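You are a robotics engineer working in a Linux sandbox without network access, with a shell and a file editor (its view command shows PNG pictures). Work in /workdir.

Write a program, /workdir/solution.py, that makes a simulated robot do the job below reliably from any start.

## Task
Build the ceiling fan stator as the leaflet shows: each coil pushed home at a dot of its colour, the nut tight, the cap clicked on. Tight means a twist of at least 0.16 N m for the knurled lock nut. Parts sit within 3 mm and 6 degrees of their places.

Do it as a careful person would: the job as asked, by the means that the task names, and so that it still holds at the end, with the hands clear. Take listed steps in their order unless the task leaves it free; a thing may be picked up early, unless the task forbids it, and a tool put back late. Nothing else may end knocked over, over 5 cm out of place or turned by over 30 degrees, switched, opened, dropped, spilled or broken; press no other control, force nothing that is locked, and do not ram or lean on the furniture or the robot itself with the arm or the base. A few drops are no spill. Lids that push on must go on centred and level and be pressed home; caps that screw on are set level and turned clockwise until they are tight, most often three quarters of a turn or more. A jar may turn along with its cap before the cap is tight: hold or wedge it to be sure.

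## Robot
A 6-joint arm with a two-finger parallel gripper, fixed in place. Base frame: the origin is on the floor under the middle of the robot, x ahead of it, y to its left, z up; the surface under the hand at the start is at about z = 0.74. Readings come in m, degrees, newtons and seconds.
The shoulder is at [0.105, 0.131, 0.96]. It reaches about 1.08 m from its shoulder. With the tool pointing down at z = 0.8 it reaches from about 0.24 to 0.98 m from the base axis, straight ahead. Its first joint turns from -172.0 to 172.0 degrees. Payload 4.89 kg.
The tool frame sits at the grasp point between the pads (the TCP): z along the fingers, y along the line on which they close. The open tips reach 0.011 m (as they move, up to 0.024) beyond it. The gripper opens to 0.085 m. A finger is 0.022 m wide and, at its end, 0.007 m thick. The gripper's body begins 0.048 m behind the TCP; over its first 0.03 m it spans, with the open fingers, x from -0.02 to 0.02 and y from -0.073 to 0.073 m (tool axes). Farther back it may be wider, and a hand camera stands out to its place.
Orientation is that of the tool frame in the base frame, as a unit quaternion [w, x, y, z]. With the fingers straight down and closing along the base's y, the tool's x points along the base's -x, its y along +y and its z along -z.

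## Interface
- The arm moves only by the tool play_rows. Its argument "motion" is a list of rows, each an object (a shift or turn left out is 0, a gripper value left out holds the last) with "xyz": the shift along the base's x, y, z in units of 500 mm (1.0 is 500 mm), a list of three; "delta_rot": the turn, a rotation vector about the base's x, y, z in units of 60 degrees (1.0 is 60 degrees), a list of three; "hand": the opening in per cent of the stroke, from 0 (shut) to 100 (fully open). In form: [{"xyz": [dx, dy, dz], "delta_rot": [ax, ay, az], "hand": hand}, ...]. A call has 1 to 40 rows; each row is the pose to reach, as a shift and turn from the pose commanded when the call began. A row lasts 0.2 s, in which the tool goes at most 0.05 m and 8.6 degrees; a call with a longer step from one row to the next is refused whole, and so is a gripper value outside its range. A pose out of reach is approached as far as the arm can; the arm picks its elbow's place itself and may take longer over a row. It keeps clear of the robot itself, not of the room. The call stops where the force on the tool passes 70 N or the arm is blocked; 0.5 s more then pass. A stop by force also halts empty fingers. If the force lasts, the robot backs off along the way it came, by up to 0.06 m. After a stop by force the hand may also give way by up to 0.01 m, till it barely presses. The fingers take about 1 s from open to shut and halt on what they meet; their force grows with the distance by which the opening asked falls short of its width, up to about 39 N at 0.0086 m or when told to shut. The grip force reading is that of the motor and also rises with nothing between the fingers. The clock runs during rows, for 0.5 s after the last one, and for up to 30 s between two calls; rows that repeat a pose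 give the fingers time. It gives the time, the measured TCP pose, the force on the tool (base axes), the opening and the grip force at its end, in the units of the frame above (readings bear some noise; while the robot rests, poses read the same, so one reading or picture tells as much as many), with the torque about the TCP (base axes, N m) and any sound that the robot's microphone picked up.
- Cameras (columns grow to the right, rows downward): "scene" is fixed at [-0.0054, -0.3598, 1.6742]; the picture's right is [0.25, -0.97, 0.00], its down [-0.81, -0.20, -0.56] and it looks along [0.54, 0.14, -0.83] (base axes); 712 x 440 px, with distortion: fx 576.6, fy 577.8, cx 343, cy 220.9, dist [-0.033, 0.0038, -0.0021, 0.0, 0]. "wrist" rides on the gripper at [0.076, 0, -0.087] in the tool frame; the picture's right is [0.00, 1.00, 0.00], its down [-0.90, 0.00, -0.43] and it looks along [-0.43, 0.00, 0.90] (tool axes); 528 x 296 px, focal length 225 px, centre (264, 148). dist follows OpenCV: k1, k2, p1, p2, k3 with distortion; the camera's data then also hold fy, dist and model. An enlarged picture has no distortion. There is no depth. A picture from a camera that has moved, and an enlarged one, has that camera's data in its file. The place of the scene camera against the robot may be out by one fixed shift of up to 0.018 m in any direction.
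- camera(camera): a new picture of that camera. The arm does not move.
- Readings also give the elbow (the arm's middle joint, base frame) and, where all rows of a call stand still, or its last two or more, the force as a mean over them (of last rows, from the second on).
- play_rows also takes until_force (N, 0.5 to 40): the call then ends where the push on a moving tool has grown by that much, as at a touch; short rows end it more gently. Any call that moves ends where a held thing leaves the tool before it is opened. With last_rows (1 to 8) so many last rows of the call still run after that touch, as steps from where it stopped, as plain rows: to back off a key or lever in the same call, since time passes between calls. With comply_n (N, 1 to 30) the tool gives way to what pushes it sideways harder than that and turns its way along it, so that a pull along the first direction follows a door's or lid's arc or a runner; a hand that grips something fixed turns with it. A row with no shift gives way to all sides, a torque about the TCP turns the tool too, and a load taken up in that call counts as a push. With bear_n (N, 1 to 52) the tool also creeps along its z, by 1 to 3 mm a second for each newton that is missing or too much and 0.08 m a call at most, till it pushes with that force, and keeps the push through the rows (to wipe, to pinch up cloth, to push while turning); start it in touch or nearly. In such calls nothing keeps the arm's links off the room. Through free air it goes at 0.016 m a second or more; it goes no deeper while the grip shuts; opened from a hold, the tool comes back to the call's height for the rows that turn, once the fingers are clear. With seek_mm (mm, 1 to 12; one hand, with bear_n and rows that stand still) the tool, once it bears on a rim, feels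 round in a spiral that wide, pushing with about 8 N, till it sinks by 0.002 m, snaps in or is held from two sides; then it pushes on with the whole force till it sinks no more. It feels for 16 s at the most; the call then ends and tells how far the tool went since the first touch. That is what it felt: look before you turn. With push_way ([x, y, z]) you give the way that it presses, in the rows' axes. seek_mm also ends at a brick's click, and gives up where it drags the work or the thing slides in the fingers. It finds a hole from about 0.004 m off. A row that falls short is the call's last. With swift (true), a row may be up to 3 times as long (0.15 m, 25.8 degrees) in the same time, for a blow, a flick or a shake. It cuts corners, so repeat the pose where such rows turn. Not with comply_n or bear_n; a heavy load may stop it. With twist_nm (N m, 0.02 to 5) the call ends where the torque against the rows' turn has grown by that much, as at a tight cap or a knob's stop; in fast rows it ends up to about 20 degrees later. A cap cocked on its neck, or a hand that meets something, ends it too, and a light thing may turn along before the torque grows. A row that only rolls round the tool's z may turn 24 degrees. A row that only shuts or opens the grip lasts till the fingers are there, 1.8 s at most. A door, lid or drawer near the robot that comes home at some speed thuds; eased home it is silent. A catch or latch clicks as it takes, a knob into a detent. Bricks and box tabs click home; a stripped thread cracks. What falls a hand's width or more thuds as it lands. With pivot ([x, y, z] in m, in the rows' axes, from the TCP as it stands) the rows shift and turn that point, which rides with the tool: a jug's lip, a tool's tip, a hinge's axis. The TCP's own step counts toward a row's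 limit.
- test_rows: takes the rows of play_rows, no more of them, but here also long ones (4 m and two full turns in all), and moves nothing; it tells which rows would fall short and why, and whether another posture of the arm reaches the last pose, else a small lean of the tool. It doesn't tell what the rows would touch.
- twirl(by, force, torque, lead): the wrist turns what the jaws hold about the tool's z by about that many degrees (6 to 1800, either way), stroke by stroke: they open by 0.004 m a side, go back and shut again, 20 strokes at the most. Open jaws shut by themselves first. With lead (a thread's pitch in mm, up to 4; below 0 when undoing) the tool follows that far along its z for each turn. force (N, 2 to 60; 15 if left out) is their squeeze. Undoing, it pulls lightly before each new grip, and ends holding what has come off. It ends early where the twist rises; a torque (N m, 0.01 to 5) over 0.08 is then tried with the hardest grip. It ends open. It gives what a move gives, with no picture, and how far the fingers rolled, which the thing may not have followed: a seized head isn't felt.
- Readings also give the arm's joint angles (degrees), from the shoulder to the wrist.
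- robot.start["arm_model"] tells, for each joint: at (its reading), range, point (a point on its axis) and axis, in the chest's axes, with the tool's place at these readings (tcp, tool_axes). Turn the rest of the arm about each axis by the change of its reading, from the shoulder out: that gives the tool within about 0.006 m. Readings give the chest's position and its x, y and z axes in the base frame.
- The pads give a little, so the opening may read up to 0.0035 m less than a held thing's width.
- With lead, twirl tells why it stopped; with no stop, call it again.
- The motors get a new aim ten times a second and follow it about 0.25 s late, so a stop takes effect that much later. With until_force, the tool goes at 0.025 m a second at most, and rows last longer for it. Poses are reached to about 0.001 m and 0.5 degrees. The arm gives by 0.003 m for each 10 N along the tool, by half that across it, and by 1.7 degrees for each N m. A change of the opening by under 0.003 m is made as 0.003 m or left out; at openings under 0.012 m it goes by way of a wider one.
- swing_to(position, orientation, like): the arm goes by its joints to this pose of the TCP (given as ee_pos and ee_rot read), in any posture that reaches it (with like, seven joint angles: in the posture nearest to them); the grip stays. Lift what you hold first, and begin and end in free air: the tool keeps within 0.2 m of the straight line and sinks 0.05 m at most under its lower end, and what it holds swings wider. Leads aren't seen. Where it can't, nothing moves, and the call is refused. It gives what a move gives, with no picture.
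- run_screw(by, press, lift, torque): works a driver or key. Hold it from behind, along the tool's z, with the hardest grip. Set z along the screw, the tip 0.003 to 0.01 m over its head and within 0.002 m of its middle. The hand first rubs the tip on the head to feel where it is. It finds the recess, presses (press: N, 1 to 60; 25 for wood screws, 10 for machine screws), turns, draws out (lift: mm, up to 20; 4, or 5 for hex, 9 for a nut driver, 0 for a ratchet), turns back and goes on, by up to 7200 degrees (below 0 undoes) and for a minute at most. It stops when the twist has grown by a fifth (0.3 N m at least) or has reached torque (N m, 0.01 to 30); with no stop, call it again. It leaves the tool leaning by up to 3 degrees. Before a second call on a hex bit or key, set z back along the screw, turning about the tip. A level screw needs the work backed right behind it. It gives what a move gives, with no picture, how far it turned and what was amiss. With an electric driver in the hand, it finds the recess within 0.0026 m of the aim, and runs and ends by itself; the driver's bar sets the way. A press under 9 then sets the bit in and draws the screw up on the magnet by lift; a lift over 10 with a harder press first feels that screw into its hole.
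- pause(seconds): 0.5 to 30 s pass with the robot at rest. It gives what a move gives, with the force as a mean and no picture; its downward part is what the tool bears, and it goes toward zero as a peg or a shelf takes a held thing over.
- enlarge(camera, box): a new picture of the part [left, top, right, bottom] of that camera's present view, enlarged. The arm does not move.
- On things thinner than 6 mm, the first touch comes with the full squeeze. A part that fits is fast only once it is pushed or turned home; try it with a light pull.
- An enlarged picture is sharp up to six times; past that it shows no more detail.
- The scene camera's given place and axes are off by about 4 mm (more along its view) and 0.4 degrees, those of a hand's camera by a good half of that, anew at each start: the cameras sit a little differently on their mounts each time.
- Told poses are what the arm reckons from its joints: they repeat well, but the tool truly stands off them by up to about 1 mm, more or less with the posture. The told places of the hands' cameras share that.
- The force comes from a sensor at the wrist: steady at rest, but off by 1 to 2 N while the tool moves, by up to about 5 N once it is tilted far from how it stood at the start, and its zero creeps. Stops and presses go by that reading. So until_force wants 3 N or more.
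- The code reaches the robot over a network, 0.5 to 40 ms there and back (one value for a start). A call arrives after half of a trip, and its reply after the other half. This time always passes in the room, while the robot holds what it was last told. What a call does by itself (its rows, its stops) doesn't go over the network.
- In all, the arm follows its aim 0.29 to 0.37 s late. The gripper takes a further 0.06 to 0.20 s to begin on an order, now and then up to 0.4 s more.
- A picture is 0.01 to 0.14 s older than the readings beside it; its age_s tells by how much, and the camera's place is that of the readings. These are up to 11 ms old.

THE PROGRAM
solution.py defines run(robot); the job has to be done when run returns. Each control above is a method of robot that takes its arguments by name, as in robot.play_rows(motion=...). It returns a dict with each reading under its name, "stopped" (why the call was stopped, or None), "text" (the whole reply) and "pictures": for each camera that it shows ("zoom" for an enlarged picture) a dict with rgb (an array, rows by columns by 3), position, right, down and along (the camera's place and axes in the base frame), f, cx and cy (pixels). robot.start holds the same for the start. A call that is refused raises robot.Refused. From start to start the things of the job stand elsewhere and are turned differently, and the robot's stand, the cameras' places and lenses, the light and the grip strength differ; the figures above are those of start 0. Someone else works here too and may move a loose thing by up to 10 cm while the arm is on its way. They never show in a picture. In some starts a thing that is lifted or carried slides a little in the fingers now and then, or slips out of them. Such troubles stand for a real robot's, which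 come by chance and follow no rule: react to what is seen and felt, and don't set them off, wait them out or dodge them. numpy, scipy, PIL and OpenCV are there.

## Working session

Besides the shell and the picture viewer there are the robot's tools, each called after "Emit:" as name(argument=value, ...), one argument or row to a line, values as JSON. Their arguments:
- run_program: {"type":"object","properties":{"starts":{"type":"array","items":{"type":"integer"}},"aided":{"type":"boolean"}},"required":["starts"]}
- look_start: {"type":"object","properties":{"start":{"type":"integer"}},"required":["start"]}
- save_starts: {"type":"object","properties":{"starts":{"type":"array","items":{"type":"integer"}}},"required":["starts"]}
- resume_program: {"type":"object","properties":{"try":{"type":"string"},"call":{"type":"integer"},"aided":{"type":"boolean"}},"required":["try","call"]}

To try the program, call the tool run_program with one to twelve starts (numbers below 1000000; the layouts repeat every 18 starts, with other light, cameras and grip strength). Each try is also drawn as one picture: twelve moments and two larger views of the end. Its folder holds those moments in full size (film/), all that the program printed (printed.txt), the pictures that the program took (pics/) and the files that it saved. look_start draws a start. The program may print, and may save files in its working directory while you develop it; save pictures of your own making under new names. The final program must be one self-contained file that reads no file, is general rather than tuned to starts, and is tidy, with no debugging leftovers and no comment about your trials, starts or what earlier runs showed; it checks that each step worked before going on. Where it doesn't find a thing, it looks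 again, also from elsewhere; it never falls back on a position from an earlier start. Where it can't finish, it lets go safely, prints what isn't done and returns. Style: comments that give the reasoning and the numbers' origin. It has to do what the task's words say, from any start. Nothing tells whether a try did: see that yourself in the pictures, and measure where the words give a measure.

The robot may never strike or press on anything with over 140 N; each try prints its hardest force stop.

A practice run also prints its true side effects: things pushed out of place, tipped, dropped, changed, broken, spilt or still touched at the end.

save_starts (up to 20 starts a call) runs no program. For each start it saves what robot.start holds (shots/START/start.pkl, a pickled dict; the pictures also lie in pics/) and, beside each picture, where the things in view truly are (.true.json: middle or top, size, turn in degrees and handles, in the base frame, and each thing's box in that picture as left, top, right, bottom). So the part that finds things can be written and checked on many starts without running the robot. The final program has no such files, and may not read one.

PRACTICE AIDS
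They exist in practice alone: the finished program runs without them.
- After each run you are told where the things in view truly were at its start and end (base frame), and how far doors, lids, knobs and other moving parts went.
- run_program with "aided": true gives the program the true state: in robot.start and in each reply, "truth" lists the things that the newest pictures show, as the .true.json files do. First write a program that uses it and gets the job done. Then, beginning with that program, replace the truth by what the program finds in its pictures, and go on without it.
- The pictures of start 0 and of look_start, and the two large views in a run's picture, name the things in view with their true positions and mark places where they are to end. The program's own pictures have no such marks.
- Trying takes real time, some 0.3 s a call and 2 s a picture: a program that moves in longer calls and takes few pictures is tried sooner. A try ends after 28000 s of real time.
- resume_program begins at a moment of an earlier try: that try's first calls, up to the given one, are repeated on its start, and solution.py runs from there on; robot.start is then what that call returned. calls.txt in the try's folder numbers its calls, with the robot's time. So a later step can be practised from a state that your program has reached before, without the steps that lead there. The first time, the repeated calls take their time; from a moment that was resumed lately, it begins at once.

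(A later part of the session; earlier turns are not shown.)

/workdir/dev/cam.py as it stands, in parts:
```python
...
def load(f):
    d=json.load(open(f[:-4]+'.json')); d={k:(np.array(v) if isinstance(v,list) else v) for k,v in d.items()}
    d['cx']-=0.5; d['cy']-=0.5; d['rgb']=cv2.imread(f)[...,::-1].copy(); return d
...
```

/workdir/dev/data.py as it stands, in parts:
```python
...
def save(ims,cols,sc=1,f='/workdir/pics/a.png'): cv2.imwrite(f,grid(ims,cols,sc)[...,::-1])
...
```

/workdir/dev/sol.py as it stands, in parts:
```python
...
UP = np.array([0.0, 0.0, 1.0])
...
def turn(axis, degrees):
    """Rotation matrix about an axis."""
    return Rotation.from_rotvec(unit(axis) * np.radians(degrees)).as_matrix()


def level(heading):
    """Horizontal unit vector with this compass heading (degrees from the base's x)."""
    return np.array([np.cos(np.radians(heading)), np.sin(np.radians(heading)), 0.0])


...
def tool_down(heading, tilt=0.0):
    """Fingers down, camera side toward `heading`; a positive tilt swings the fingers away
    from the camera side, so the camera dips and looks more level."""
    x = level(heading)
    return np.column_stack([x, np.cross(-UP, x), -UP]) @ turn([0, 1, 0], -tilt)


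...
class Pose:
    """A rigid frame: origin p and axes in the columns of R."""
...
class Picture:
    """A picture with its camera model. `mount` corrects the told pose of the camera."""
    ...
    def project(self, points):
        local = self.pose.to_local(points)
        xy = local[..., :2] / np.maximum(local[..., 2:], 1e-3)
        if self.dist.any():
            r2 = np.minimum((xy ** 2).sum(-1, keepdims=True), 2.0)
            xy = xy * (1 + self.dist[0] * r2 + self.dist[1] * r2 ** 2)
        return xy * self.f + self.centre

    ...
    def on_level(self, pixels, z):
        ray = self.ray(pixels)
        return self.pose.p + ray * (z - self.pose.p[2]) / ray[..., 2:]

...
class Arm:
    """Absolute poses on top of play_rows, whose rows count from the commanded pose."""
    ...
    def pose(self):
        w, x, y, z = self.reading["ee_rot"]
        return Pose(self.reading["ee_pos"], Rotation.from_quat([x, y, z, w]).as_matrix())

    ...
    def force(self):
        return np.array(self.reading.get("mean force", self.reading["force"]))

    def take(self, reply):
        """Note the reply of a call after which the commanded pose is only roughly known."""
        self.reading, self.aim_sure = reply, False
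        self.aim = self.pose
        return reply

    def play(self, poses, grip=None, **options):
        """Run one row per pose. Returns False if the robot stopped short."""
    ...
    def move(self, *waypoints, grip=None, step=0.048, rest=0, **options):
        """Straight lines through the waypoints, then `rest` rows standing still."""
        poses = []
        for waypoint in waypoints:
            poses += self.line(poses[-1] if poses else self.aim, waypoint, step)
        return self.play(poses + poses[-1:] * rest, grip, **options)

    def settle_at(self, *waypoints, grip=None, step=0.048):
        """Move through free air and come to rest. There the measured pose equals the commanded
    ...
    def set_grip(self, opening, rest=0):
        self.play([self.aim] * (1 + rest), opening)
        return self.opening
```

```bash
cd /workdir && cat src/00_head.py src/10_geometry.py src/20_picture.py src/30_stator.py
```

```text
import cv2
import numpy as np
from scipy import ndimage
from scipy.optimize import least_squares
from scipy.spatial import cKDTree
from scipy.spatial.transform import Rotation

# ---------------------------------------------------------------- geometry
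UP = np.array([0.0, 0.0, 1.0])


def unit(v):
    v = np.asarray(v, float)
    return v / np.linalg.norm(v, axis=-1, keepdims=True)


def turn(axis, degrees):
    """Rotation matrix about an axis."""
    return Rotation.from_rotvec(unit(axis) * np.radians(degrees)).as_matrix()


def level(heading):
    """Horizontal unit vector with this compass heading (degrees from the base's x)."""
    return np.array([np.cos(np.radians(heading)), np.sin(np.radians(heading)), 0.0])


def heading_of(v):
    return float(np.degrees(np.arctan2(v[1], v[0])))


def angle_between(a, b):
    return float(np.degrees(np.arccos(np.clip(unit(a) @ unit(b), -1, 1))))


def turn_between(Ra, Rb):
    """Rotation vector (degrees, base axes) that takes orientation Ra to Rb."""
    return Rotation.from_matrix(Rb @ Ra.T).as_rotvec(degrees=True)


def tool_down(heading, tilt=0.0):
    """Fingers down, camera side toward `heading`; a positive tilt swings the fingers away
    from the camera side, so the camera dips and looks more level."""
    x = level(heading)
    return np.column_stack([x, np.cross(-UP, x), -UP]) @ turn([0, 1, 0], -tilt)


def frame_on(z, hint=(1.0, 0.3, 0.1)):
    """A rotation matrix whose third column is z and whose first is nearest to `hint`."""
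    z = unit(z)
    x = unit(np.asarray(hint, float) - z * (z @ hint))
    return np.column_stack([x, np.cross(z, x), z])


class Pose:
    """A rigid frame: origin p and axes in the columns of R."""

    def __init__(self, p, R):
        self.p, self.R = np.array(p, float), np.array(R, float)

    def __mul__(self, other):
        return Pose(self.p + self.R @ other.p, self.R @ other.R)

    def inverse(self):
        return Pose(-self.R.T @ self.p, self.R.T)

    def to_world(self, points):
        return np.asarray(points) @ self.R.T + self.p

    def to_local(self, points):
        return (np.asarray(points) - self.p) @ self.R

    def shifted(self, by):
        return Pose(self.p + by, self.R)

    def nudged(self, x):
        """Shifted by x[:3] and turned by the rotation vector x[3:], both in its own axes."""
        return self * Pose(x[:3], Rotation.from_rotvec(x[3:6]).as_matrix())


# ---------------------------------------------------------------- pictures
class Picture:
    """A picture with its camera model. `mount` corrects the told pose of the camera."""

    def __init__(self, data, mount=np.zeros(6)):
        self.rgb = np.ascontiguousarray(data["rgb"])
        axes = np.column_stack([data["right"], data["down"], data["along"]])
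        self.told = Pose(data["position"], Rotation.from_matrix(axes).as_matrix())
        self.pose = self.told.nudged(mount)
        self.f = np.array([data["f"], data.get("fy", data["f"])], float)
        # The told centre counts from a pixel's corner, array indices from its middle.
        self.centre = np.array([data["cx"], data["cy"]], float) - 0.5
        self.dist = np.asarray(data.get("dist", np.zeros(5)), float)

    def project(self, points):
        local = self.pose.to_local(points)
        xy = local[..., :2] / np.maximum(local[..., 2:], 1e-3)
        if self.dist.any():
            r2 = np.minimum((xy ** 2).sum(-1, keepdims=True), 2.0)
            xy = xy * (1 + self.dist[0] * r2 + self.dist[1] * r2 ** 2)
        return xy * self.f + self.centre

    def ray(self, pixels):
        xy = (np.asarray(pixels, float) - self.centre) / self.f
        return np.concatenate([xy, np.ones_like(xy[..., :1])], -1) @ self.pose.R.T

    def on_level(self, pixels, z):
        ray = self.ray(pixels)
        return self.pose.p + ray * (z - self.pose.p[2]) / ray[..., 2:]

    def shows(self, points, margin=0):
        uv = self.project(points)
        size = np.array(self.rgb.shape[1::-1])
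        return ((uv >= margin) & (uv <= size - 1 - margin)).all(-1)

    def sample(self, image, points):
        """Values of `image` (same size as the picture) where a 2-D array of points projects."""
        uv = self.project(points).astype(np.float32)
        return cv2.remap(image, uv, None, cv2.INTER_LINEAR, borderMode=cv2.BORDER_CONSTANT)


def stereo_cloud(left, right, near, far):
    """Points and their colours from two pictures taken side by side, for depths near..far."""
    base = right.pose.p - left.pose.p
    x = unit(base)
    z = unit(left.pose.R[:, 2] - x * (x @ left.pose.R[:, 2]))
    R = np.column_stack([x, np.cross(z, x), z])
    f, fb = left.f[0], left.f[0] * np.linalg.norm(base)
    count = int(np.ceil((fb / near - fb / far) / 16)) * 16
    rows, cols = left.rgb.shape[:2]
    # Both pictures are redrawn with the common axes R, so that a point keeps its row. The
    # margin lets the matcher work up to the picture's edge.
    u, v = np.meshgrid(np.arange(-count, cols + count) - left.centre[0], np.arange(rows) - left.centre[1])
    views, seen = [], []
    for picture, shift in ((left, 0.0), (right, fb / far)):
        points = picture.pose.p + np.dstack([(u - shift) / f, v / f, np.ones_like(u)]) @ R.T
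        views.append(picture.sample(cv2.GaussianBlur(picture.rgb, (0, 0), 0.7), points))
        seen.append(picture.shows(points, 2))
    matcher = cv2.StereoSGBM_create(0, count, 5, P1=400, P2=3200, preFilterCap=31, uniquenessRatio=8,
                                    mode=cv2.STEREO_SGBM_MODE_SGBM_3WAY)
    forth = matcher.compute(views[0], views[1]) / 16.0
    back = matcher.compute(views[1][:, ::-1].copy(), views[0][:, ::-1].copy())[:, ::-1] / 16.0
    # Keep matches that both directions agree on and that form a patch of some size.
    other = np.clip(np.rint(np.arange(u.shape[1]) - forth).astype(int), 0, u.shape[1] - 1)
    good = (forth > 0) & seen[0] & np.take_along_axis(seen[1], other, 1)
    good &= np.abs(np.take_along_axis(back, other, 1) - forth) <= 1.0
    patches = np.where(good, forth * 16, -16).astype(np.int16)
    cv2.filterSpeckles(patches, -16, 80, 12)
    good &= patches > 0
    depth = fb / (forth[good] + fb / far)
    local = np.column_stack([u[good] / f, v[good] / f, np.ones(good.sum())]) * depth[:, None]
    return left.pose.p + local @ R.T, views[0][good]


# ---------------------------------------------------------------- finding the stator
TABLE_Z = 0.74       # given with the task
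CORE_HEIGHT = 0.0757  # top of the core's dots over the table
DOT_RING, DOT_RADIUS = 0.040, 0.005
DOT_COLOURS = ("red", "red", "yellow", "yellow", "blue", "blue") * 2  # anticlockwise from above


def level_grid(centre, half, step):
    """Square grid of points round `centre`, at its height; rows run along y, columns along x."""
    offsets = np.arange(-half, half + step / 2, step)
    x, y = np.meshgrid(centre[0] + offsets, centre[1] + offsets)
    return np.dstack([x, y, np.full_like(x, centre[2])])


def dot_contrasts(rgb):
    r, g, b = np.moveaxis(rgb.astype(np.float32), -1, 0)
    return {"red": r - np.maximum(g, b), "yellow": np.minimum(r, g) - b, "blue": b - np.maximum(r, g)}


def dot_places(centre, phase):
    return centre + DOT_RING * np.array([level(phase + 30 * k) for k in range(12)])


def find_dot_ring(picture, centre, half):
    """Search the level of `centre` for the ring of coloured dots.

    Returns (score, centre, phase), the phase being the heading of the first red dot. The score
    is near 1 when all twelve dots stand out."""
    step = 0.002
    grid = level_grid(centre, half + DOT_RING, step)
    flat = picture.sample(picture.rgb, grid)
    light = cv2.GaussianBlur(flat.max(-1).astype(np.float32), (0, 0), 8) + 10
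    spots = {}
    for name, contrast in dot_contrasts(flat).items():
        spot = cv2.GaussianBlur(contrast, (0, 0), 1.2) - cv2.GaussianBlur(contrast, (0, 0), 3.5)
        spots[name] = np.clip(spot / light / 0.08, -1, 1)
    best = (-1.0, centre, 0.0)
    for phase in range(0, 180, 5):
        shifts = np.rint(dot_places(np.zeros(3), phase)[:, 1::-1] / step).astype(int)
        score = sum(np.roll(spots[name], -shift, (0, 1)) for name, shift in zip(DOT_COLOURS, shifts)) / 12
        score = cv2.GaussianBlur(score, (0, 0), 1.0)
        at = np.unravel_index(score.argmax(), score.shape)
        if score[at] > best[0]:
            best = (float(score[at]), grid[at], float(phase))
    return best


def dot_pixels(picture, centre, phase):
    """{dot number: pixel of its middle} for the dots that show whole and round."""
    found, step = {}, 0.00025
    for k, place in enumerate(dot_places(centre, phase)):
        grid = level_grid(place, 2 * DOT_RADIUS, step)
        if not picture.shows(grid[::20, ::20]).all():
            continue
        contrast = dot_contrasts(picture.sample(picture.rgb, grid))[DOT_COLOURS[k]]
        mid = len(grid) // 2
        dot, core = np.median(contrast[mid - 8:mid + 8, mid - 8:mid + 8]), np.percentile(contrast, 25)
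        labels, _ = ndimage.label(contrast > (dot + core) / 2)
        blob = labels == labels[mid, mid]
        if dot - core < 10 or labels[mid, mid] == 0:
            continue
        radii = 2 * np.sqrt(np.linalg.eigvalsh(np.cov(grid[blob][:, :2].T)))
        if 0.85 * DOT_RADIUS < radii[0] and radii[1] < min(1.2 * DOT_RADIUS, 1.1 * radii[0]):
            found[k] = picture.project(grid[blob].mean(0))
    return found


def adjust_bundle(views, centre, phase, mount):
    """Fit the stator's place and the hand camera's mounting error to the dots seen in `views`.

    Returns (centre, phase, mount, rms error in pixels)."""
    def errors(x):
        places = dot_places(x[6:9], np.degrees(x[9]))
        misses = []
        for picture, dots in views:
            picture.pose = picture.told.nudged(x[:6])
            misses.append(picture.project(places[list(dots)]) - np.array(list(dots.values())))
        # The mount is off by about 2.5 mm and 0.25 degrees; the arm's own errors cost 0.5 px.
        return np.concatenate([np.concatenate(misses).ravel() / 0.5, x[:3] / 0.0025, x[3:6] / 0.0044])

    fit = least_squares(errors, np.r_[mount, centre, np.radians(phase)], loss="soft_l1", x_scale=1e-3)
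    rms = 0.5 * np.sqrt(np.mean(errors(fit.x)[:-6] ** 2))
    return fit.x[6:9], float(np.degrees(fit.x[9])), fit.x[:6], rms
```

```bash
cd /workdir && cat src/40_arm.py && cat build.sh && cat dev/exp1.py && cat dev/data.py dev/mont.py
```

```text
# ---------------------------------------------------------------- the arm
OPEN = 0.085
CAMERA_AT = np.array([0.076, 0.0, -0.087])  # in the tool frame
ROLL_LIMIT = 168.0   # the last joint turns 175 degrees either way; some is kept for corrections


def tip_reach(opening):
    """How far the finger tips stand beyond the TCP. They ride on 57.5 mm links, which gives
    the stated 11 mm when open and 24 mm when shut."""
    return np.sqrt(0.0575 ** 2 - (opening / 2 - 0.0055) ** 2) - 0.033


class Kinematics:
    """Closed-form inverse kinematics (elbow up, wrist unflipped) from robot.start["arm_model"]."""

    def __init__(self, start):
        model = start["arm_model"]
        base, shoulder, _, elbow, wrist1, wrist2, _ = np.array(model["point"]) + start["chest position"]
        across, wrist2_axis = np.array(model["axis"])[[1, 5]]
        tcp, tool_z = np.array(model["tcp"]) + start["chest position"], np.array(model["tool_axes"])[2]
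        self.base = np.array([base[0], base[1], shoulder[2]])
        self.upper_arm = np.linalg.norm(np.cross(elbow - shoulder, across))
        self.forearm = np.linalg.norm(np.cross(wrist1 - elbow, across))
        self.side = (wrist2 - base) @ across
        self.wrist = abs((tcp - wrist2) @ wrist2_axis)
        self.hand = (tcp - wrist2) @ tool_z

    def solve(self, pose):
        """(roll of the last joint, points along the arm from hand to elbow), or None."""
        z = pose.R[:, 2]
        centre = pose.p - self.hand * z
        span = np.linalg.norm((centre - self.base)[:2])
        if span < 2 * self.side:
            return None
        ahead = level(heading_of(centre - self.base) - np.degrees(np.arcsin(self.side / span)))
        across = np.cross(UP, ahead)
        if abs(z @ across) > 0.94:   # within 20 degrees of the wrist's singular posture
            return None
        wrist2 = centre - self.wrist * unit(np.cross(z, across))
        wrist1 = wrist2 - self.side * across
        reach = wrist1 - self.base
        length = np.linalg.norm(reach)
        # The last 8 mm of reach are left unused: the straight elbow could not correct anything.
        if not 0.25 < length < self.upper_arm + self.forearm - 0.008:
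            return None
        along = (self.upper_arm ** 2 - self.forearm ** 2 + length ** 2) / (2 * length)
        lift = np.sqrt(self.upper_arm ** 2 - along ** 2)
        elbow = self.base + unit(reach) * along + np.cross(unit(reach), across) * lift
        roll = np.degrees(np.arctan2(pose.R[:, 0] @ across, pose.R[:, 1] @ across))
        return float(roll), np.array([centre, wrist2, wrist1, elbow])

    def reaches(self, pose):
        solved = self.solve(pose)
        return solved is not None and abs(solved[0]) <= ROLL_LIMIT

    def with_roll(self, p, z, roll):
        """The pose at p whose fingers point along z, with the last joint at `roll`."""
        centre = p - self.hand * z
        span = max(np.linalg.norm((centre - self.base)[:2]), self.side)
        across = level(heading_of(centre - self.base) - np.degrees(np.arcsin(self.side / span)) + 90)
        y = unit(across - z * (z @ across))
        return Pose(p, turn(z, roll) @ np.column_stack([np.cross(y, z), y, z]))

    def roll_of(self, pose):
        rest = self.with_roll(pose.p, pose.R[:, 2], 0.0).R
        return float(np.degrees(np.arctan2(pose.R[:, 0] @ rest[:, 1], pose.R[:, 0] @ rest[:, 0])))


class Arm:
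    """Absolute poses on top of play_rows, whose rows count from the commanded pose."""

    def __init__(self, robot):
        self.robot = robot
        self.kinematics = Kinematics(robot.start)
        self.reading = robot.start
        self.aim = self.pose
        self.aim_sure = True
        self.grip = OPEN

    @property
    def pose(self):
        w, x, y, z = self.reading["ee_rot"]
        return Pose(self.reading["ee_pos"], Rotation.from_quat([x, y, z, w]).as_matrix())

    @property
    def opening(self):
        return self.reading["opening"]

    @property
    def force(self):
        return np.array(self.reading.get("mean force", self.reading["force"]))

    def take(self, reply):
        """Note the reply of a call after which the commanded pose is only roughly known."""
        self.reading, self.aim_sure = reply, False
        self.aim = self.pose
        return reply

    def play(self, poses, grip=None, **options):
        """Run one row per pose. Returns False if the robot stopped short."""
        self.grip = self.grip if grip is None else float(np.clip(grip, 0, OPEN))
        while poses:
            # A rotation vector flips at half a turn, so a call ends before that.
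            turns = [turn_between(self.aim.R, pose.R) for pose in poses[:40]]
            count = next((i for i, t in enumerate(turns) if np.linalg.norm(t) > 165), len(turns))
            rows = [{"xyz": ((pose.p - self.aim.p) / 0.5).tolist(), "delta_rot": (t / 60).tolist(),
                     "hand": 100 * self.grip / OPEN} for pose, t in zip(poses[:count], turns)]
            self.reading = self.robot.play_rows(motion=rows, **options)
            if self.reading["stopped"] or {"comply_n", "bear_n"} & set(options):
                self.take(self.reading)
                if self.reading["stopped"]:
                    return False
            else:
                self.aim = poses[count - 1]
            poses = poses[count:]
        return True

    def line(self, start, end, step=0.048, turn_step=8.2):
        """Poses on a straight line. The last joint is interpolated by its angle, so that it never
        takes the short way round through its stop."""
        za, zb = start.R[:, 2], end.R[:, 2]
        ra, rb = self.kinematics.roll_of(start), self.kinematics.roll_of(end)
        count = max(1, int(np.ceil(np.linalg.norm(end.p - start.p) / step - 1e-6)))
        while True:
            poses = [self.kinematics.with_roll(start.p + (end.p - start.p) * s, unit(za + (zb - za) * s),
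                                               ra + (rb - ra) * s) for s in np.arange(1, count + 1) / count]
            worst = max(np.linalg.norm(turn_between(a.R, b.R)) for a, b in zip([start] + poses, poses))
            if worst <= turn_step:
                return poses
            count = max(count + 1, int(count * worst / turn_step))

    def move(self, *waypoints, grip=None, step=0.048, rest=0, **options):
        """Straight lines through the waypoints, then `rest` rows standing still."""
        poses = []
        for waypoint in waypoints:
            poses += self.line(poses[-1] if poses else self.aim, waypoint, step)
        return self.play(poses + poses[-1:] * rest, grip, **options)

    def settle_at(self, *waypoints, grip=None, step=0.048):
        """Move through free air and come to rest. There the measured pose equals the commanded
        one, which removes what a stop by force has left unknown."""
        if not self.move(*waypoints, grip=grip, step=step, rest=2):
            return False
        if not self.aim_sure or np.linalg.norm(self.pose.p - self.aim.p) > 0.001:
            self.aim, self.aim_sure = self.pose, True
            if np.linalg.norm(self.pose.p - waypoints[-1].p) > 0.0005:
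                return self.move(waypoints[-1], rest=1)
        return True

    def set_grip(self, opening, rest=0):
        self.play([self.aim] * (1 + rest), opening)
        return self.opening


#!/bin/bash
cd /workdir; cat src/[0-8]*.py > dev/sol.py; cat src/*.py > solution.py
import pickle
def show(tag, r):
    print(tag, r['clock'], r['ee_pos'], r['force'], r['wrist_torque'], r['opening'], r['grip_force'], [l[:150] for l in r['text'].split('\n') if l.split(':')[0] not in ('clock','ee_pos','ee_rot','force','wrist_torque','opening','grip_force','joint angles','elbow','chest position','chest axes',"joints allow a turn about the tool's z of",'truth','mean force')])

def run(robot):
    a = Arm(robot); log = []; K = a.kinematics
    T = {(t['name'], tuple(t['centre'])): t for t in robot.start['truth']}
    mount = np.zeros(6)
    def snap(tag, X=None, k=1):
        if X is None: r = robot.camera(camera='wrist')
        else:
            cam = a.pose * Pose(CAMERA_AT, [[0, -.903, -.43], [1, 0, 0], [0, -.43, .903]])
            l = cam.to_local(X); u, v = l[:2] / l[2] * 225.3 + [264, 148]
            u = np.clip(u, 264 / k, 528 - 264 / k); v = np.clip(v, 148 / k, 296 - 148 / k)
            r = robot.enlarge(camera='wrist', box=[u - 264 / k, v - 148 / k, u + 264 / k, v + 148 / k])
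        p = list(r['pictures'].values())[0]
        for t in r['truth']: T[(t['name'], tuple(t['centre']))] = t
        log.append((tag, p, a.reading['ee_pos'], a.reading['ee_rot'], a.reading['joint angles'], a.aim.p, r['truth']))
        return Picture(p, mount)
    SIGHT = unit([-.225, 0, .974])
    def vp(X, d, h, tilt):
        R = tool_down(h, tilt); return Pose(X - R @ (SIGHT * d + CAMERA_AT), R)
    def pair(tag, X, d, h, k, base):
        for tilt in range(0, 50, 5):
            P = vp(X, d, h, tilt); Ps = [P.shifted(P.R[:, 1] * base * s) for s in (-.5, .5)]
            if all(K.reaches(q) for q in Ps): break
        for q in Ps:
            a.settle_at(q); snap(tag, X if k > 1 else None, k)
    sc, c, ph = find_dot_ring(Picture(robot.start['pictures']['scene']), np.array([.55, 0, .8157]), .6)
    hd = heading_of(c) + 180; views = []
    for d, h, tilt, k in ((.32, hd + 60, 0, 2.4), (.19, hd, 0, 1.5), (.26, hd, 28, 2), (.24, hd - 60, 0, 1.9)):
        a.settle_at(vp(c, d, h, tilt)); p = snap('stator', c, k)
        sc, c, ph = find_dot_ring(p, c, .04); views.append((p, dot_pixels(p, c, ph)))
    c, ph, mount, rms = adjust_bundle(views, c, ph, mount); print(c, ph, mount * 1000, rms)
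    U, V = level(ph), level(ph + 90)
    x0 = round(robot.start['ee_pos'][0], 4)
    # touch a tooth
    P = Pose(c + level(ph + 90) * .066 + UP * (.0243 + .004), tool_down(ph + 90))
    a.settle_at(P.shifted(UP * .08), grip=0.0); a.settle_at(P)
    a.move(P.shifted(-UP * .008), step=.001, until_force=4); show('touch', a.reading)
    r = robot.pause(seconds=0.5); show('touch', r); print('touch-c', r['ee_pos'][2] - c[2])
    a.settle_at(P.shifted(UP * .09), grip=OPEN)
    def tr(r, near, d=0.04):
        for t in r:
            if np.linalg.norm(np.array(t['centre']) - near) < d and 'core' not in t['name']: print('   ', t['name'], t['centre'], t['yaw'], t['tilt'], t['foot_top_z'])
    if x0 == 0.5596:
        k = np.array([0.672, -0.078, 0.766]); R = tool_down(45); e = level(ph); t = level(ph + 90)
        a.settle_at(Pose(k + UP * .1, R), grip=.04); a.settle_at(Pose(k + UP * .014, R)); a.set_grip(0); show('grip', a.reading)
        snap('hand', a.pose.p - UP * .014, 4); R = tool_down(ph)
        cc = np.array([c[0], c[1], .823])
        a.move(Pose(k + UP * .1, R), Pose(cc + e * .089 + UP * .05, R))
        for dt, dz in ((0, 0), (.0008, 0), (-.0008, 0), (.0014, 0), (-.0014, 0), (0, .0008), (0, -.0008), (0, .0014), (0, -.0014), (.002, 0), (0, .002), (0, -.002)):
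            o = t * dt + UP * dz
            a.settle_at(Pose(cc + e * .088 + o, R)); p0 = a.pose.p - cc
            ok = a.move(Pose(cc + e * .076 + o, R), step=.002, until_force=8); p1 = a.pose.p - cc
            print(dt, dz, 'pre', np.round([p0 @ t * 1000, p0[2] * 1000], 2), ok, np.round([p1 @ e * 1000, p1 @ t * 1000, p1[2] * 1000], 2), np.round([a.force @ e, a.force @ t, a.force[2]], 1))
        a.settle_at(Pose(cc + e * .088, R)); snap('hand', a.pose.p - UP * .014, 4)
        a.move(Pose(cc + e * .066, R), step=.004, until_force=8)
        for rr in np.arange(.065, .052, -.001):
            a.move(Pose(cc + e * rr, R), rest=2); print(round(rr, 4), round((a.pose.p - cc) @ e * 1000, 2), round(a.force @ e, 1), a.reading.get('sound'))
        snap('home', a.pose.p - UP * .014, 3); tr(log[-1][-1], a.pose.p)
        a.set_grip(.026); a.move(a.aim.shifted(UP * .06)); snap('home', cc + e * .06, 3); tr(log[-1][-1], cc + e * .06)
    elif x0 in (0.5457, 0.2826):
        seat = 0.8156; R = tool_down(135)
        for name, xy, z0, h, d, above in (('cup', [0.421, -0.570], .752, .011, .056, .004), ('spacer', [0.548, -0.433], .752, .02, .023, .008), ('bearing', [0.525, -0.504], .752, .011, .035, .002), ('washer', [0.392, -0.484], .762, .002, .028, -.002), ('nut', [0.385, -0.371], .752, .012, .034, .002)):
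            off = above + tip_reach(d); p = np.array([*xy, z0 + off])
            a.settle_at(Pose([p[0], p[1], 0.94], R), grip=d + 0.012); a.settle_at(Pose(p, R)); a.set_grip(0); show(name + ' grip', a.reading)
            a.settle_at(Pose([p[0], p[1], .90 + off], R), Pose([c[0], c[1], .89 + off], R))
            snap('hand', a.pose.p - UP * .018, 2.5); tr(log[-1][-1], a.pose.p)
            if name == 'bearing':
                for z in list(np.arange(.874, .862, -.002)) + list(np.arange(.860, seat - .008, -.005)):
                    a.move(Pose([c[0], c[1], z + off], R), step=.005); print(round(z, 4), round(a.pose.p[2] - off, 4), a.force, a.reading.get('sound'))
            else:
                a.move(Pose([c[0], c[1], seat + off - 0.002], R), step=.004, until_force=8); show('in', a.reading)
            print('bottom at', a.pose.p[2] - off)
            snap('in', a.pose.p - UP * .018, 2.5); tr(log[-1][-1], a.pose.p)
            if name == 'nut': break
            a.set_grip(d + .008); a.settle_at(Pose([c[0], c[1], .94], R))
            seat += h if name != 'cup' else 0.003
    else:
        def at(u, v): return np.array([c[0], c[1], .76]) + U * u + V * v
        pair('over', at(0, 0), .50, ph + 135, 1, .08)
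        for u, v in ((-.30, .11), (-.14, -.04), (.17, .13), (.345, -.05)): pair('survey', at(u, v), .36, ph + 135, 1.5, .05)
        for t in robot.camera(camera='scene')['truth']: T[(t['name'], tuple(t['centre']))] = t
        things = list({(t['name'], tuple(np.round(t['centre'], 2))): t for t in T.values()}.values())
        odd = [t for t in things if t['tilt'] and 'coil' in t['name']][:3]
        odd += [t for t in things if 'red coil' in t['name']][:1] + [t for t in things if 'yellow coil' in t['name']][:1]
        odd += [t for t in things if t['name'].split()[-1] in ('cup', 'spacer', 'bearing', 'washer', 'nut', 'cap')]
        for t in odd: pair(('near', t['name'], tuple(t['centre'])), np.array(t['centre']), .24, ph + 135, 2, .04)
    pickle.dump(dict(log=log, truth=list(T.values()), c=c, ph=ph, mount=mount, start=robot.start), open('data.pkl', 'wb'))
import pickle,glob,numpy as np,cv2
def get(s):
    f=sorted(glob.glob(f'/workdir/runs/*_start{s}/data.pkl'))[-1]
    return pickle.load(open(f,'rb'))
def grid(ims,cols,sc=1):
    ims=[cv2.resize(np.ascontiguousarray(i if i.ndim==3 else np.dstack([i]*3)),None,fx=sc,fy=sc,interpolation=cv2.INTER_AREA if sc<1 else cv2.INTER_NEAREST) for i in ims]
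    h=max(i.shape[0] for i in ims); w=max(i.shape[1] for i in ims)
    ims=[cv2.copyMakeBorder(i,0,h-i.shape[0],0,w-i.shape[1],0) for i in ims]
    while len(ims)%cols: ims.append(np.zeros_like(ims[0]))
    return np.vstack([np.hstack(ims[i:i+cols]) for i in range(0,len(ims),cols)])
def save(ims,cols,sc=1,f='/workdir/pics/a.png'): cv2.imwrite(f,grid(ims,cols,sc)[...,::-1])
def hview(pic,P,lo=0.73,hi=0.83):
    uv=np.rint(pic.project(P)).astype(int); h,w=pic.rgb.shape[:2]; ok=(uv>=0).all(1)&(uv[:,0]<w)&(uv[:,1]<h)
    g=np.zeros((h,w),np.uint8); m=np.zeros((h,w),bool); g[uv[ok,1],uv[ok,0]]=np.clip((P[ok,2]-lo)/(hi-lo)*255,0,255); m[uv[ok,1],uv[ok,0]]=1
    return cv2.applyColorMap(g,cv2.COLORMAP_TURBO)[...,::-1]*m[...,None].astype(np.uint8)
import cv2, sys, numpy as np
out=sys.argv[1]; cols=int(sys.argv[2]); sc=float(sys.argv[3]); fs=sys.argv[4:]
ims=[cv2.imread(f) for f in fs]
h=int(ims[0].shape[0]*sc); w=int(ims[0].shape[1]*sc)
ims=[cv2.resize(i,(w,h),interpolation=cv2.INTER_CUBIC if sc>=1 else cv2.INTER_AREA) for i in ims]
for i,f in zip(ims,fs): cv2.putText(i,f.split('/')[-1][:-4],(3,12),0,0.4,(0,255,0),1)
while len(ims)%cols: ims.append(np.zeros_like(ims[0]))
cv2.imwrite(out,np.vstack([np.hstack(ims[i:i+cols]) for i in range(0,len(ims),cols)]))
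```

View /workdir/start0/pics/000_scene.png

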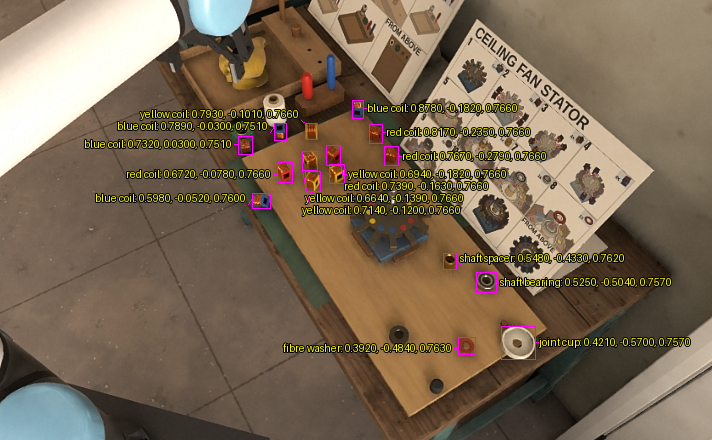

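```bash
cd /workdir && tail -5 runs/010_start36/calls.txt && cat runs/010_start36/printed.txt | tail -30 | cut -c1-250; ls shots/0 shots/0/pics; cat shots/0/pics/*scene*.true.json | head -c 1500
```

```text
65 95.7 s play_rows
66 98.6 s play_rows
67 98.6 s enlarge
68 101.3 s play_rows
69 101.3 s enlarge
    joint cup [0.594, -0.311, 0.821] 130.0 0 [0.816, 0.827]
    shaft spacer [0.594, -0.311, 0.829] -66.0 0 [0.819, 0.839]
bearing grip 58.3 [0.5248, -0.5043, 0.7774] [0.5, 0.2, 0.6] [-0.04, 0.08, 0.01] 0.0347 34.9 []
    shaft bearing [0.594, -0.311, 0.895] -135.0 0 [0.89, 0.901]
0.874 0.8736 [ 0.5  0.3 -0.4] None
0.872 0.8719 [0.7 0.5 0. ] None
0.87 0.8709 [0.4 0.8 3. ] None
0.868 0.8703 [0.  1.1 4.1] None
0.866 0.8691 [-0.7  1.7  5.8] None
0.864 0.8686 [-1.5  2.2  9.1] None
0.862 0.867 [-1.7  2.6 10.2] None
0.86 0.8667 [-2.2  2.8 14. ] None
0.855 0.8617 [-2.6  2.9 14.2] None
0.85 0.8567 [-2.7  3.  14.3] None
0.845 0.8511 [-1.7  2.5 13.8] None
0.84 0.8459 [-2.1  2.4 13.8] None
0.835 0.8414 [-2.8  2.7 14.2] None
bottom at 0.8413661134190424
    shaft spacer [0.594, -0.311, 0.829] -66.0 0 [0.819, 0.839]
    shaft bearing [0.594, -0.311, 0.847] -135.0 0 [0.841, 0.852]
washer grip 82.6 [0.3915, -0.4837, 0.7836] [0.7, 0.2, 0.3] [-0.05, 0.13, -0.01] 0.0281 35.0 []
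    fibre washer [0.594, -0.312, 0.891] -135.0 0 [0.89, 0.892]
in 87.6 [0.5944, -0.3114, 0.8924] [0.6, 0.3, 0.2] [-0.07, 0.09, -0.01] 0.0281 34.9 ["stopped in row 8: the force on the tool changed by as much as was asked; the commanded pose now lies on the row's line, as far along as the tool got"]
bottom at 0.8705317311675482
    fibre washer [0.595, -0.312, 0.872] -135.0 13 [0.868, 0.876]
nut grip 95.7 [0.3847, -0.3704, 0.7776] [0.6, 0.5, 0.5] [-0.04, 0.09, -0.02] 0.034 34.3 []
in 101.3 [0.5935, -0.3106, 0.8842] [0.2, 0.1, 0.4] [0.04, 0.06, 0.05] 0.034 34.8 ["stopped in row 11: the force on the tool changed by as much as was asked; the commanded pose now lies on the row's line, as far along as the tool got"]
bottom at 0.8588617359159869
    shaft bearing [0.594, -0.311, 0.847] -135.0 0 [0.841, 0.852]
    fibre washer [0.594, -0.311, 0.853] -132.0 0 [0.852, 0.854]
shots/0:
pics
start.pkl

shots/0/pics:
000_scene.json
000_scene.png
000_scene.true.json
000_wrist.json
000_wrist.png
000_wrist.true.json
{"time_s": 0.0, "things": [{"name": "red coil", "centre": [0.767, -0.279, 0.766], "size": [0.022, 0.022, 0.028], "yaw": 87.0, "tilt": 0, "foot_top_z": [0.752, 0.78], "box": [384, 146, 398, 165]}, {"name": "red coil", "centre": [0.817, -0.235, 0.766], "size": [0.022, 0.022, 0.028], "yaw": 82.0, "tilt": 0, "foot_top_z": [0.752, 0.78], "box": [369, 124, 382, 143]}, {"name": "yellow coil", "centre": [0.793, -0.101, 0.766], "size": [0.022, 0.022, 0.028], "yaw": -75.0, "tilt": 0, "foot_top_z": [0.752, 0.78], "box": [305, 123, 317, 139]}, {"name": "yellow coil", "centre": [0.694, -0.182, 0.766], "size": [0.022, 0.022, 0.028], "yaw": 48.0, "tilt": 0, "foot_top_z": [0.752, 0.78], "box": [329, 164, 344, 183]}, {"name": "blue coil", "centre": [0.732, 0.03, 0.751], "size": [0.022, 0.022,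 0.028], "yaw": 118.0, "tilt": 90, "foot_top_z": [0.74, 0.762], "box": [238, 136, 252, 154]}, {"name": "blue coil", "centre": [0.789, -0.03, 0.751], "size": [0.022, 0.022, 0.028], "yaw": -121.0, "tilt": 90, "foot_top_z": [0.74, 0.762], "box": [274, 123, 286, 140]}, {"name": "red coil", "centre": [0.672, -0.078, 0.766], "size": [0.022, 0.022, 0.028], "yaw": -135.0, "tilt": 0, "foot_top_z": [0.752, 0.78], "box": [277, 162, 292, 182]}, {"name": "red coil", "centre": [0.739, -0.163, 0.766], "size": [0.022, 0.022, 0.028], "yaw": -113.0, "tilt": 0, "foot_top_z": [0.752, 0.78], "box": [326, 145, 340, 165]}, {"name": "yellow coil", "centre": [0.664, -0.139, 0.766], "size": [0.022, 0.022, 0.028], "yaw": 78.0, "til
```

```bash
cd /workdir && cat > dev/exp2.py <<'EOF'
SKIP = ('clock','ee_pos','ee_rot','force','wrist_torque','opening','grip_force','joint angles','elbow','chest position','chest axes',"joints allow a turn about the tool's z of",'truth','mean force')
def show(tag, r):
    print(tag, r['clock'], r['ee_pos'], r['force'], r['wrist_torque'], r['opening'], r['grip_force'], r['joint angles'][-1], [l[:400] for l in r['text'].split('\n') if l.split(':')[0] not in SKIP])
def run(robot):
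    print([k for k in robot.start])
    r = robot.pause(seconds=.5); show('p', r)
    for i in range(5):
        r = robot.twirl(by=900, force=15, torque=0.25, lead=1.5); show('twirl', r); print({k: v for k, v in r.items() if k not in SKIP and k not in ('text', 'pictures')})
        robot.enlarge(camera='wrist', box=[164, 130, 364, 242])
        if r['stopped']: break
EOF
cat dev/sol.py dev/exp2.py > solution.py
python3 - <<'EOF'
import sys; sys.path.insert(0,'/workdir/dev')
from sol import *; import pickle
s=pickle.load(open('/workdir/shots/0/start.pkl','rb'))
p=Picture(s['pictures']['scene'])
print(p.on_level([436,385],.762), p.on_level([399,332],.76))
EOF
```

```text
[ 0.3176071  -0.43231112  0.762     ] [ 0.39257828 -0.35759547  0.76      ]
```

Emit:
resume_program(
  try="010_start36",
  call=69,
)

```text
start 36: the program ran to its end; ended at 279 s after 7 calls; force stops 0; side effects: none; picture: runs/011_start36/film.png
truly, at the start (base frame, m): red coil middle [0.767, -0.279, 0.766], turned 87.0 degrees; red coil middle [0.817, -0.235, 0.766], turned 82.0 degrees; yellow coil middle [0.793, -0.101, 0.766], turned -75.0 degrees; yellow coil middle [0.694, -0.182, 0.766], turned 48.0 degrees; blue coil middle [0.732, 0.03, 0.751], turned 118.0 degrees; blue coil middle [0.789, -0.03, 0.751], turned -121.0 degrees; red coil middle [0.672, -0.078, 0.766], turned -135.0 degrees; red coil middle [0.739, -0.163, 0.766], turned -113.0 degrees; yellow coil middle [0.664, -0.139, 0.766], turned 78.0 degrees; yellow coil middle [0.714, -0.12, 0.766], turned -45.0 degrees; blue coil middle [0.878, -0.182, 0.766], turned 7.0 degrees; blue coil middle [0.598, -0.052, 0.76], turned 87.0 degrees; joint cup middle [0.421, -0.57, 0.757], turned 126.0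 degrees; shaft spacer middle [0.548, -0.433, 0.762], turned -78.0 degrees; shaft bearing middle [0.525, -0.504, 0.757], turned -135.0 degrees; fibre washer middle [0.392, -0.484, 0.763], turned -135.0 degrees
truly, at the end (base frame, m): red coil middle [0.767, -0.279, 0.766], turned 87.0 degrees; red coil middle [0.818, -0.235, 0.766], turned 82.0 degrees; yellow coil middle [0.793, -0.101, 0.766], turned -75.0 degrees; yellow coil middle [0.695, -0.183, 0.766], turned 48.0 degrees; blue coil middle [0.732, 0.03, 0.751], turned 118.0 degrees; blue coil middle [0.789, -0.03, 0.751], turned -121.0 degrees; red coil middle [0.672, -0.078, 0.766], turned -135.0 degrees; red coil middle [0.739, -0.163, 0.766], turned -113.0 degrees; yellow coil middle [0.664, -0.139, 0.766], turned 78.0 degrees; yellow coil middle [0.714, -0.12, 0.766], turned -45.0 degrees; blue coil middle [0.878, -0.183, 0.766], turned 7.0 degrees; blue coil middle [0.598, -0.051, 0.76], turned 87.0 degrees; joint cup middle [0.594, -0.311, 0.821], turned 130.0 degrees; shaft spacer middle [0.594, -0.311, 0.829], turned -66.0 degrees; shaft bearing middle [0.594, -0.312, 0.845], turned -143.0 degrees; knurled lock nut middle [0.594, -0.311, 0.859], turned -127.0 degrees
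['stopped', 'text', 'clock', 'ee_pos', 'ee_rot', 'force', 'wrist_torque', 'opening', 'grip_force', 'joint angles', 'elbow', 'chest position', 'chest axes', '2.50 times; it has an f, cx and cy of its own', 'pictures', 'arm_model']
p 102.4 [0.5937, -0.3107, 0.8842] [-3.2, 3.3, 1.1] [0.03, 0.07, 0.04] 0.034 34.8 2.2 []
twirl 170.8 [0.5943, -0.3116, 0.8823] [0.4, 0.3, -0.4] [-0.05, 0.07, 0.0] 0.0508 0.0 1.3 ['fingers rolled: 900.0', 'strokes: 7']
{'stopped': None, 'fingers rolled': 900.0, 'strokes': 7}
twirl 240.3 [0.5941, -0.3115, 0.8804] [0.2, 0.5, -0.3] [-0.1, 0.03, -0.02] 0.0508 0.0 0.6 ['fingers rolled: 900.0', 'strokes: 7']
{'stopped': None, 'fingers rolled': 900.0, 'strokes': 7}
twirl 279.2 [0.5942, -0.3116, 0.8799] [0.9, 0.4, -0.6] [-0.07, 0.14, 0.01] 0.0513 0.0 7.6 ['fingers rolled: 355.0', 'strokes: 5', 'stopped: the twist at the wrist rose to the torque asked for']
{'stopped': 'the twist at the wrist rose to the torque asked for', 'fingers rolled': 355.0, 'strokes': 5}
```

```bash
cd /workdir && ls runs/011_start36/pics | head -30; tail -8 runs/011_start36/calls.txt; python3 dev/mont.py pics/a.png 2 1 $(ls runs/011_start36/pics/*.png | tail -4)
```

```text
087_zoom.json
087_zoom.png
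091_zoom.json
091_zoom.png
094_zoom.json
094_zoom.png
097_zoom.json
097_zoom.png
69 101.3 s enlarge
70 102.4 s pause
71 170.8 s twirl
72 170.8 s enlarge
73 240.3 s twirl
74 240.3 s enlarge
75 279.2 s twirl
76 279.2 s enlarge
```

View /workdir/pics/a.png

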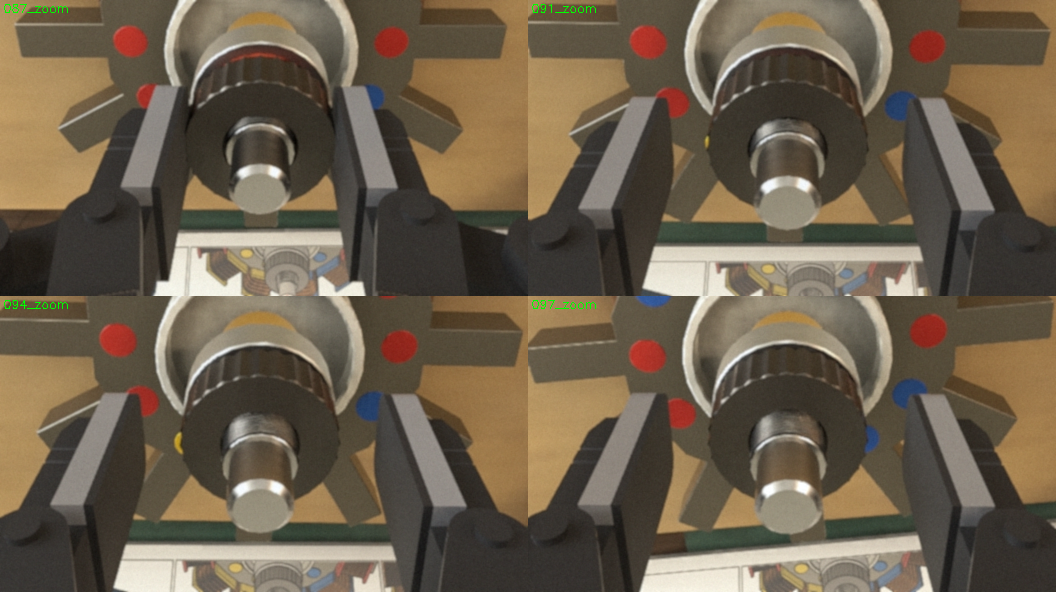

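```bash
cd /workdir && cat > dev/exp2.py <<'EOF'
SKIP = ('clock','ee_pos','ee_rot','force','wrist_torque','opening','grip_force','joint angles','elbow','chest position','chest axes',"joints allow a turn about the tool's z of",'truth','mean force')
def show(tag, r):
    print(tag, r['clock'], r['ee_pos'], r['force'], r['wrist_torque'], r['opening'], r['grip_force'], r['joint angles'][-1], [l[:200] for l in r['text'].split('\n') if l.split(':')[0] not in SKIP], [k for k in r if k not in SKIP and k not in ('text','pictures','stopped')])
def run(robot):
    robot.start = dict(robot.start)
    a = Arm(robot); a.grip = .05
    r = a.take(robot.pause(seconds=.5)); show('p', r)
    a.set_grip(0); show('grip', a.reading)
    P = a.pose
    for k in range(1, 7):
        a.play([Pose(P.p, turn(P.R[:, 2], 1.5 * k) @ P.R)] * 3); show('tw%d' % k, a.reading)
        if abs(a.reading['wrist_torque'][2]) > .24: break
    a.set_grip(.05)
    c = np.array([.5939, -.3113, .8156])
    a.settle_at(Pose([c[0], c[1], .95], tool_down(135)), grip=.05)
    k = np.array([.310, -.445, .752])
    for h in (135, 45):
        a.settle_at(Pose(k + UP * .15, tool_down(h)), grip=.05)
        robot.enlarge(camera='wrist', box=[164, 100, 364, 212])
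        a.settle_at(Pose(k + UP * (.024 + .004), tool_down(h))); a.set_grip(0); show('cap', a.reading)
        if h == 135: a.set_grip(.05)
    off = .028
    a.settle_at(Pose(k + UP * .19, tool_down(45)), Pose(c + UP * (.075 + off), tool_down(135)))
    robot.enlarge(camera='wrist', box=[164, 150, 364, 262])
    for z in np.arange(.884, .855, -.0015):
        a.move(Pose([c[0], c[1], z + off], tool_down(135)), rest=2); r = a.reading
        print(round(z, 4), round(a.pose.p[2] - off, 4), a.force, [l[:200] for l in r['text'].split('\n') if l.split(':')[0] not in SKIP])
        if a.force[2] > 45: break
    robot.enlarge(camera='wrist', box=[164, 150, 364, 262])
    a.set_grip(.05); a.settle_at(Pose(c + UP * .15, tool_down(135)))
    a.settle_at(Pose(c + UP * .10 + level(135) * .07, tool_down(135, 30)))
    robot.camera(camera='wrist')
EOF
cat dev/sol.py dev/exp2.py > solution.py
```

```text
(no output)
```

Emit:
resume_program(
  try="011_start36",
  call=76,
)

```text
start 36: the program ran to its end; ended at 338 s after 43 calls; force stops 0; side effects: none; picture: runs/012_start36/film.png
truly, at the start (base frame, m): red coil middle [0.767, -0.279, 0.766], turned 87.0 degrees; red coil middle [0.817, -0.235, 0.766], turned 82.0 degrees; yellow coil middle [0.793, -0.101, 0.766], turned -75.0 degrees; yellow coil middle [0.694, -0.182, 0.766], turned 48.0 degrees; blue coil middle [0.732, 0.03, 0.751], turned 118.0 degrees; blue coil middle [0.789, -0.03, 0.751], turned -121.0 degrees; red coil middle [0.672, -0.078, 0.766], turned -135.0 degrees; red coil middle [0.739, -0.163, 0.766], turned -113.0 degrees; yellow coil middle [0.664, -0.139, 0.766], turned 78.0 degrees; yellow coil middle [0.714, -0.12, 0.766], turned -45.0 degrees; blue coil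 middle [0.878, -0.182, 0.766], turned 7.0 degrees; blue coil middle [0.598, -0.052, 0.76], turned 87.0 degrees; joint cup middle [0.421, -0.57, 0.757], turned 126.0 degrees; shaft spacer middle [0.548, -0.433, 0.762], turned -78.0 degrees; shaft bearing middle [0.525, -0.504, 0.757], turned -135.0 degrees; fibre washer middle [0.392, -0.484, 0.763], turned -135.0 degrees
truly, at the end (base frame, m): red coil middle [0.767, -0.279, 0.766], turned 87.0 degrees; red coil middle [0.817, -0.235, 0.766], turned 82.0 degrees; yellow coil middle [0.793, -0.101, 0.766], turned -75.0 degrees; yellow coil middle [0.694, -0.183, 0.766], turned 48.0 degrees; blue coil middle [0.732, 0.03, 0.751], turned 118.0 degrees; blue coil middle [0.789, -0.03, 0.751], turned -121.0 degrees; red coil middle [0.672, -0.078, 0.766], turned -135.0 degrees; red coil middle [0.739, -0.163, 0.766], turned -113.0 degrees; yellow coil middle [0.664, -0.139, 0.766], turned 78.0 degrees; yellow coil middle [0.714, -0.12, 0.766], turned -45.0 degrees; blue coil middle [0.878, -0.183, 0.766], turned 7.0 degrees; blue coil middle [0.598, -0.051, 0.759], turned 87.0 degrees; joint cup middle [0.594, -0.311, 0.821], turned 130.0 degrees; shaft spacer middle [0.594, -0.311, 0.829], turned -66.0 degrees; shaft bearing middle [0.594, -0.312, 0.845], turned -143.0 degrees; knurled lock nut middle [0.594, -0.311, 0.859], turned -127.0 degrees
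p 280.2 [0.5944, -0.3116, 0.8801] [1.1, 0.4, -0.6] [-0.08, 0.18, 0.01] 0.0513 0.0 7.6 [] []
grip 281.8 [0.5944, -0.3116, 0.8802] [0.9, 0.4, -0.6] [-0.07, 0.15, 0.0] 0.0329 35.0 7.6 [] []
tw1 283.0 [0.5944, -0.3116, 0.8802] [0.9, 0.3, -0.5] [-0.08, 0.18, 0.26] 0.0329 34.7 8.7 [] []
cap 292.6 [0.3109, -0.4446, 0.7799] [0.4, 0.4, -0.1] [-0.06, 0.08, 0.01] 0.0207 34.8 -30.8 [] []
cap 302.1 [0.3099, -0.4451, 0.7793] [0.5, 0.2, 0.1] [-0.05, 0.07, 0.0] 0.0207 34.9 58.9 [] []
0.884 0.8842 [0.68 0.15 0.05] []
0.8825 0.8833 [ 1.26 -0.28  2.69] []
0.881 0.8826 [ 1.56 -0.45  4.61] []
0.8795 0.88 [ 3.24 -0.11  2.55] []
0.878 0.8781 [3.45 0.29 1.21] []
0.8765 0.8764 [3.67 0.18 1.05] []
0.875 0.8747 [ 3.97 -0.03  1.14] []
0.8735 0.8735 [ 4.1  -0.11  1.19] []
0.872 0.8732 [3.8  0.21 3.43] []
0.8705 0.8732 [3.29 0.7  6.8 ] []
0.869 0.8731 [2.93 0.99 9.16] []
0.8675 0.8731 [ 2.4  -0.62 13.12] []
0.866 0.873 [ 1.89  1.46 15.73] []
0.8645 0.8729 [ 1.17  0.27 19.37] []
0.863 0.8717 [ 2.29  0.21 19.98] ['heard: snap']
0.8615 0.8716 [ 0.84  0.6  21.91] []
0.86 0.8699 [ 0.42  0.7  23.47] []
0.8585 0.8686 [ 0.44  0.73 23.07] []
0.857 0.8671 [ 0.45  0.88 23.1 ] []
0.8555 0.8657 [-0.18  0.88 23.49] []
```

```bash
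cd /workdir && python3 dev/mont.py pics/a.png 3 0.75 $(ls runs/012_start36/pics/*.png | tail -5)
```

```text
(no output)
```

View /workdir/pics/a.png

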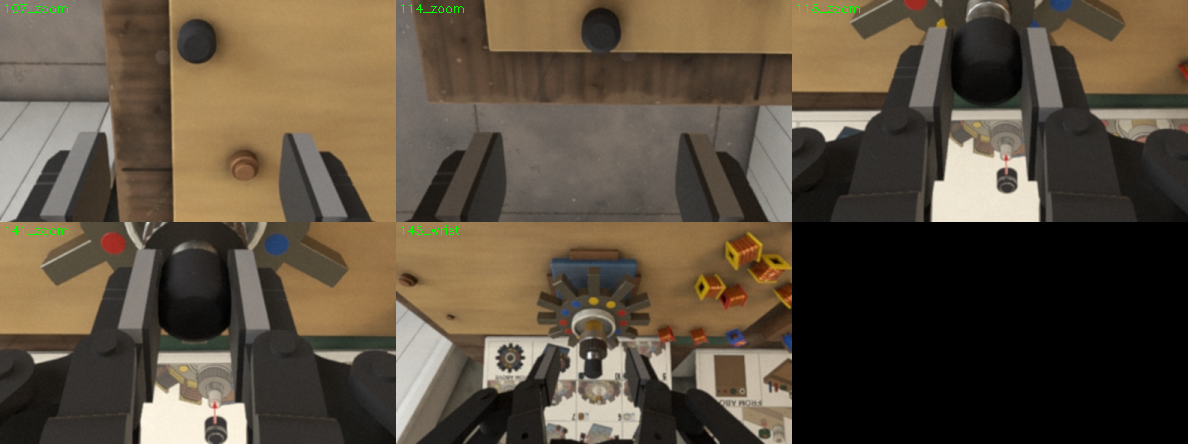

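```bash
cd /workdir && cat > /tmp/v.py <<'EOF'
import sys; sys.path.insert(0,'/workdir/dev')
from sol import *; from data import *
ims=[]
for s in (1,2,5,15,16,11,54):
    d=get(s); row=[]
    for i,(tag,p,*_) in enumerate(d['log']):
        if isinstance(tag,tuple) and d['log'][i-1][0]==tag:
            P=Picture(p,d['mount']); u,v=np.rint(P.project(np.array(tag[2]))).astype(int)
            im=cv2.copyMakeBorder(P.rgb,70,70,70,70,0)[v+10:v+130,u+10:u+130].copy(); row.append(im)
    print(s,len(row))
    row+= [np.zeros((120,120,3),np.uint8)]*(11-len(row)); ims+=row[:11]
save(ims,11,1)
EOF
python3 /tmp/v.py
```

```text
1 7
2 7
5 8
15 7
16 7
11 8
54 9
```

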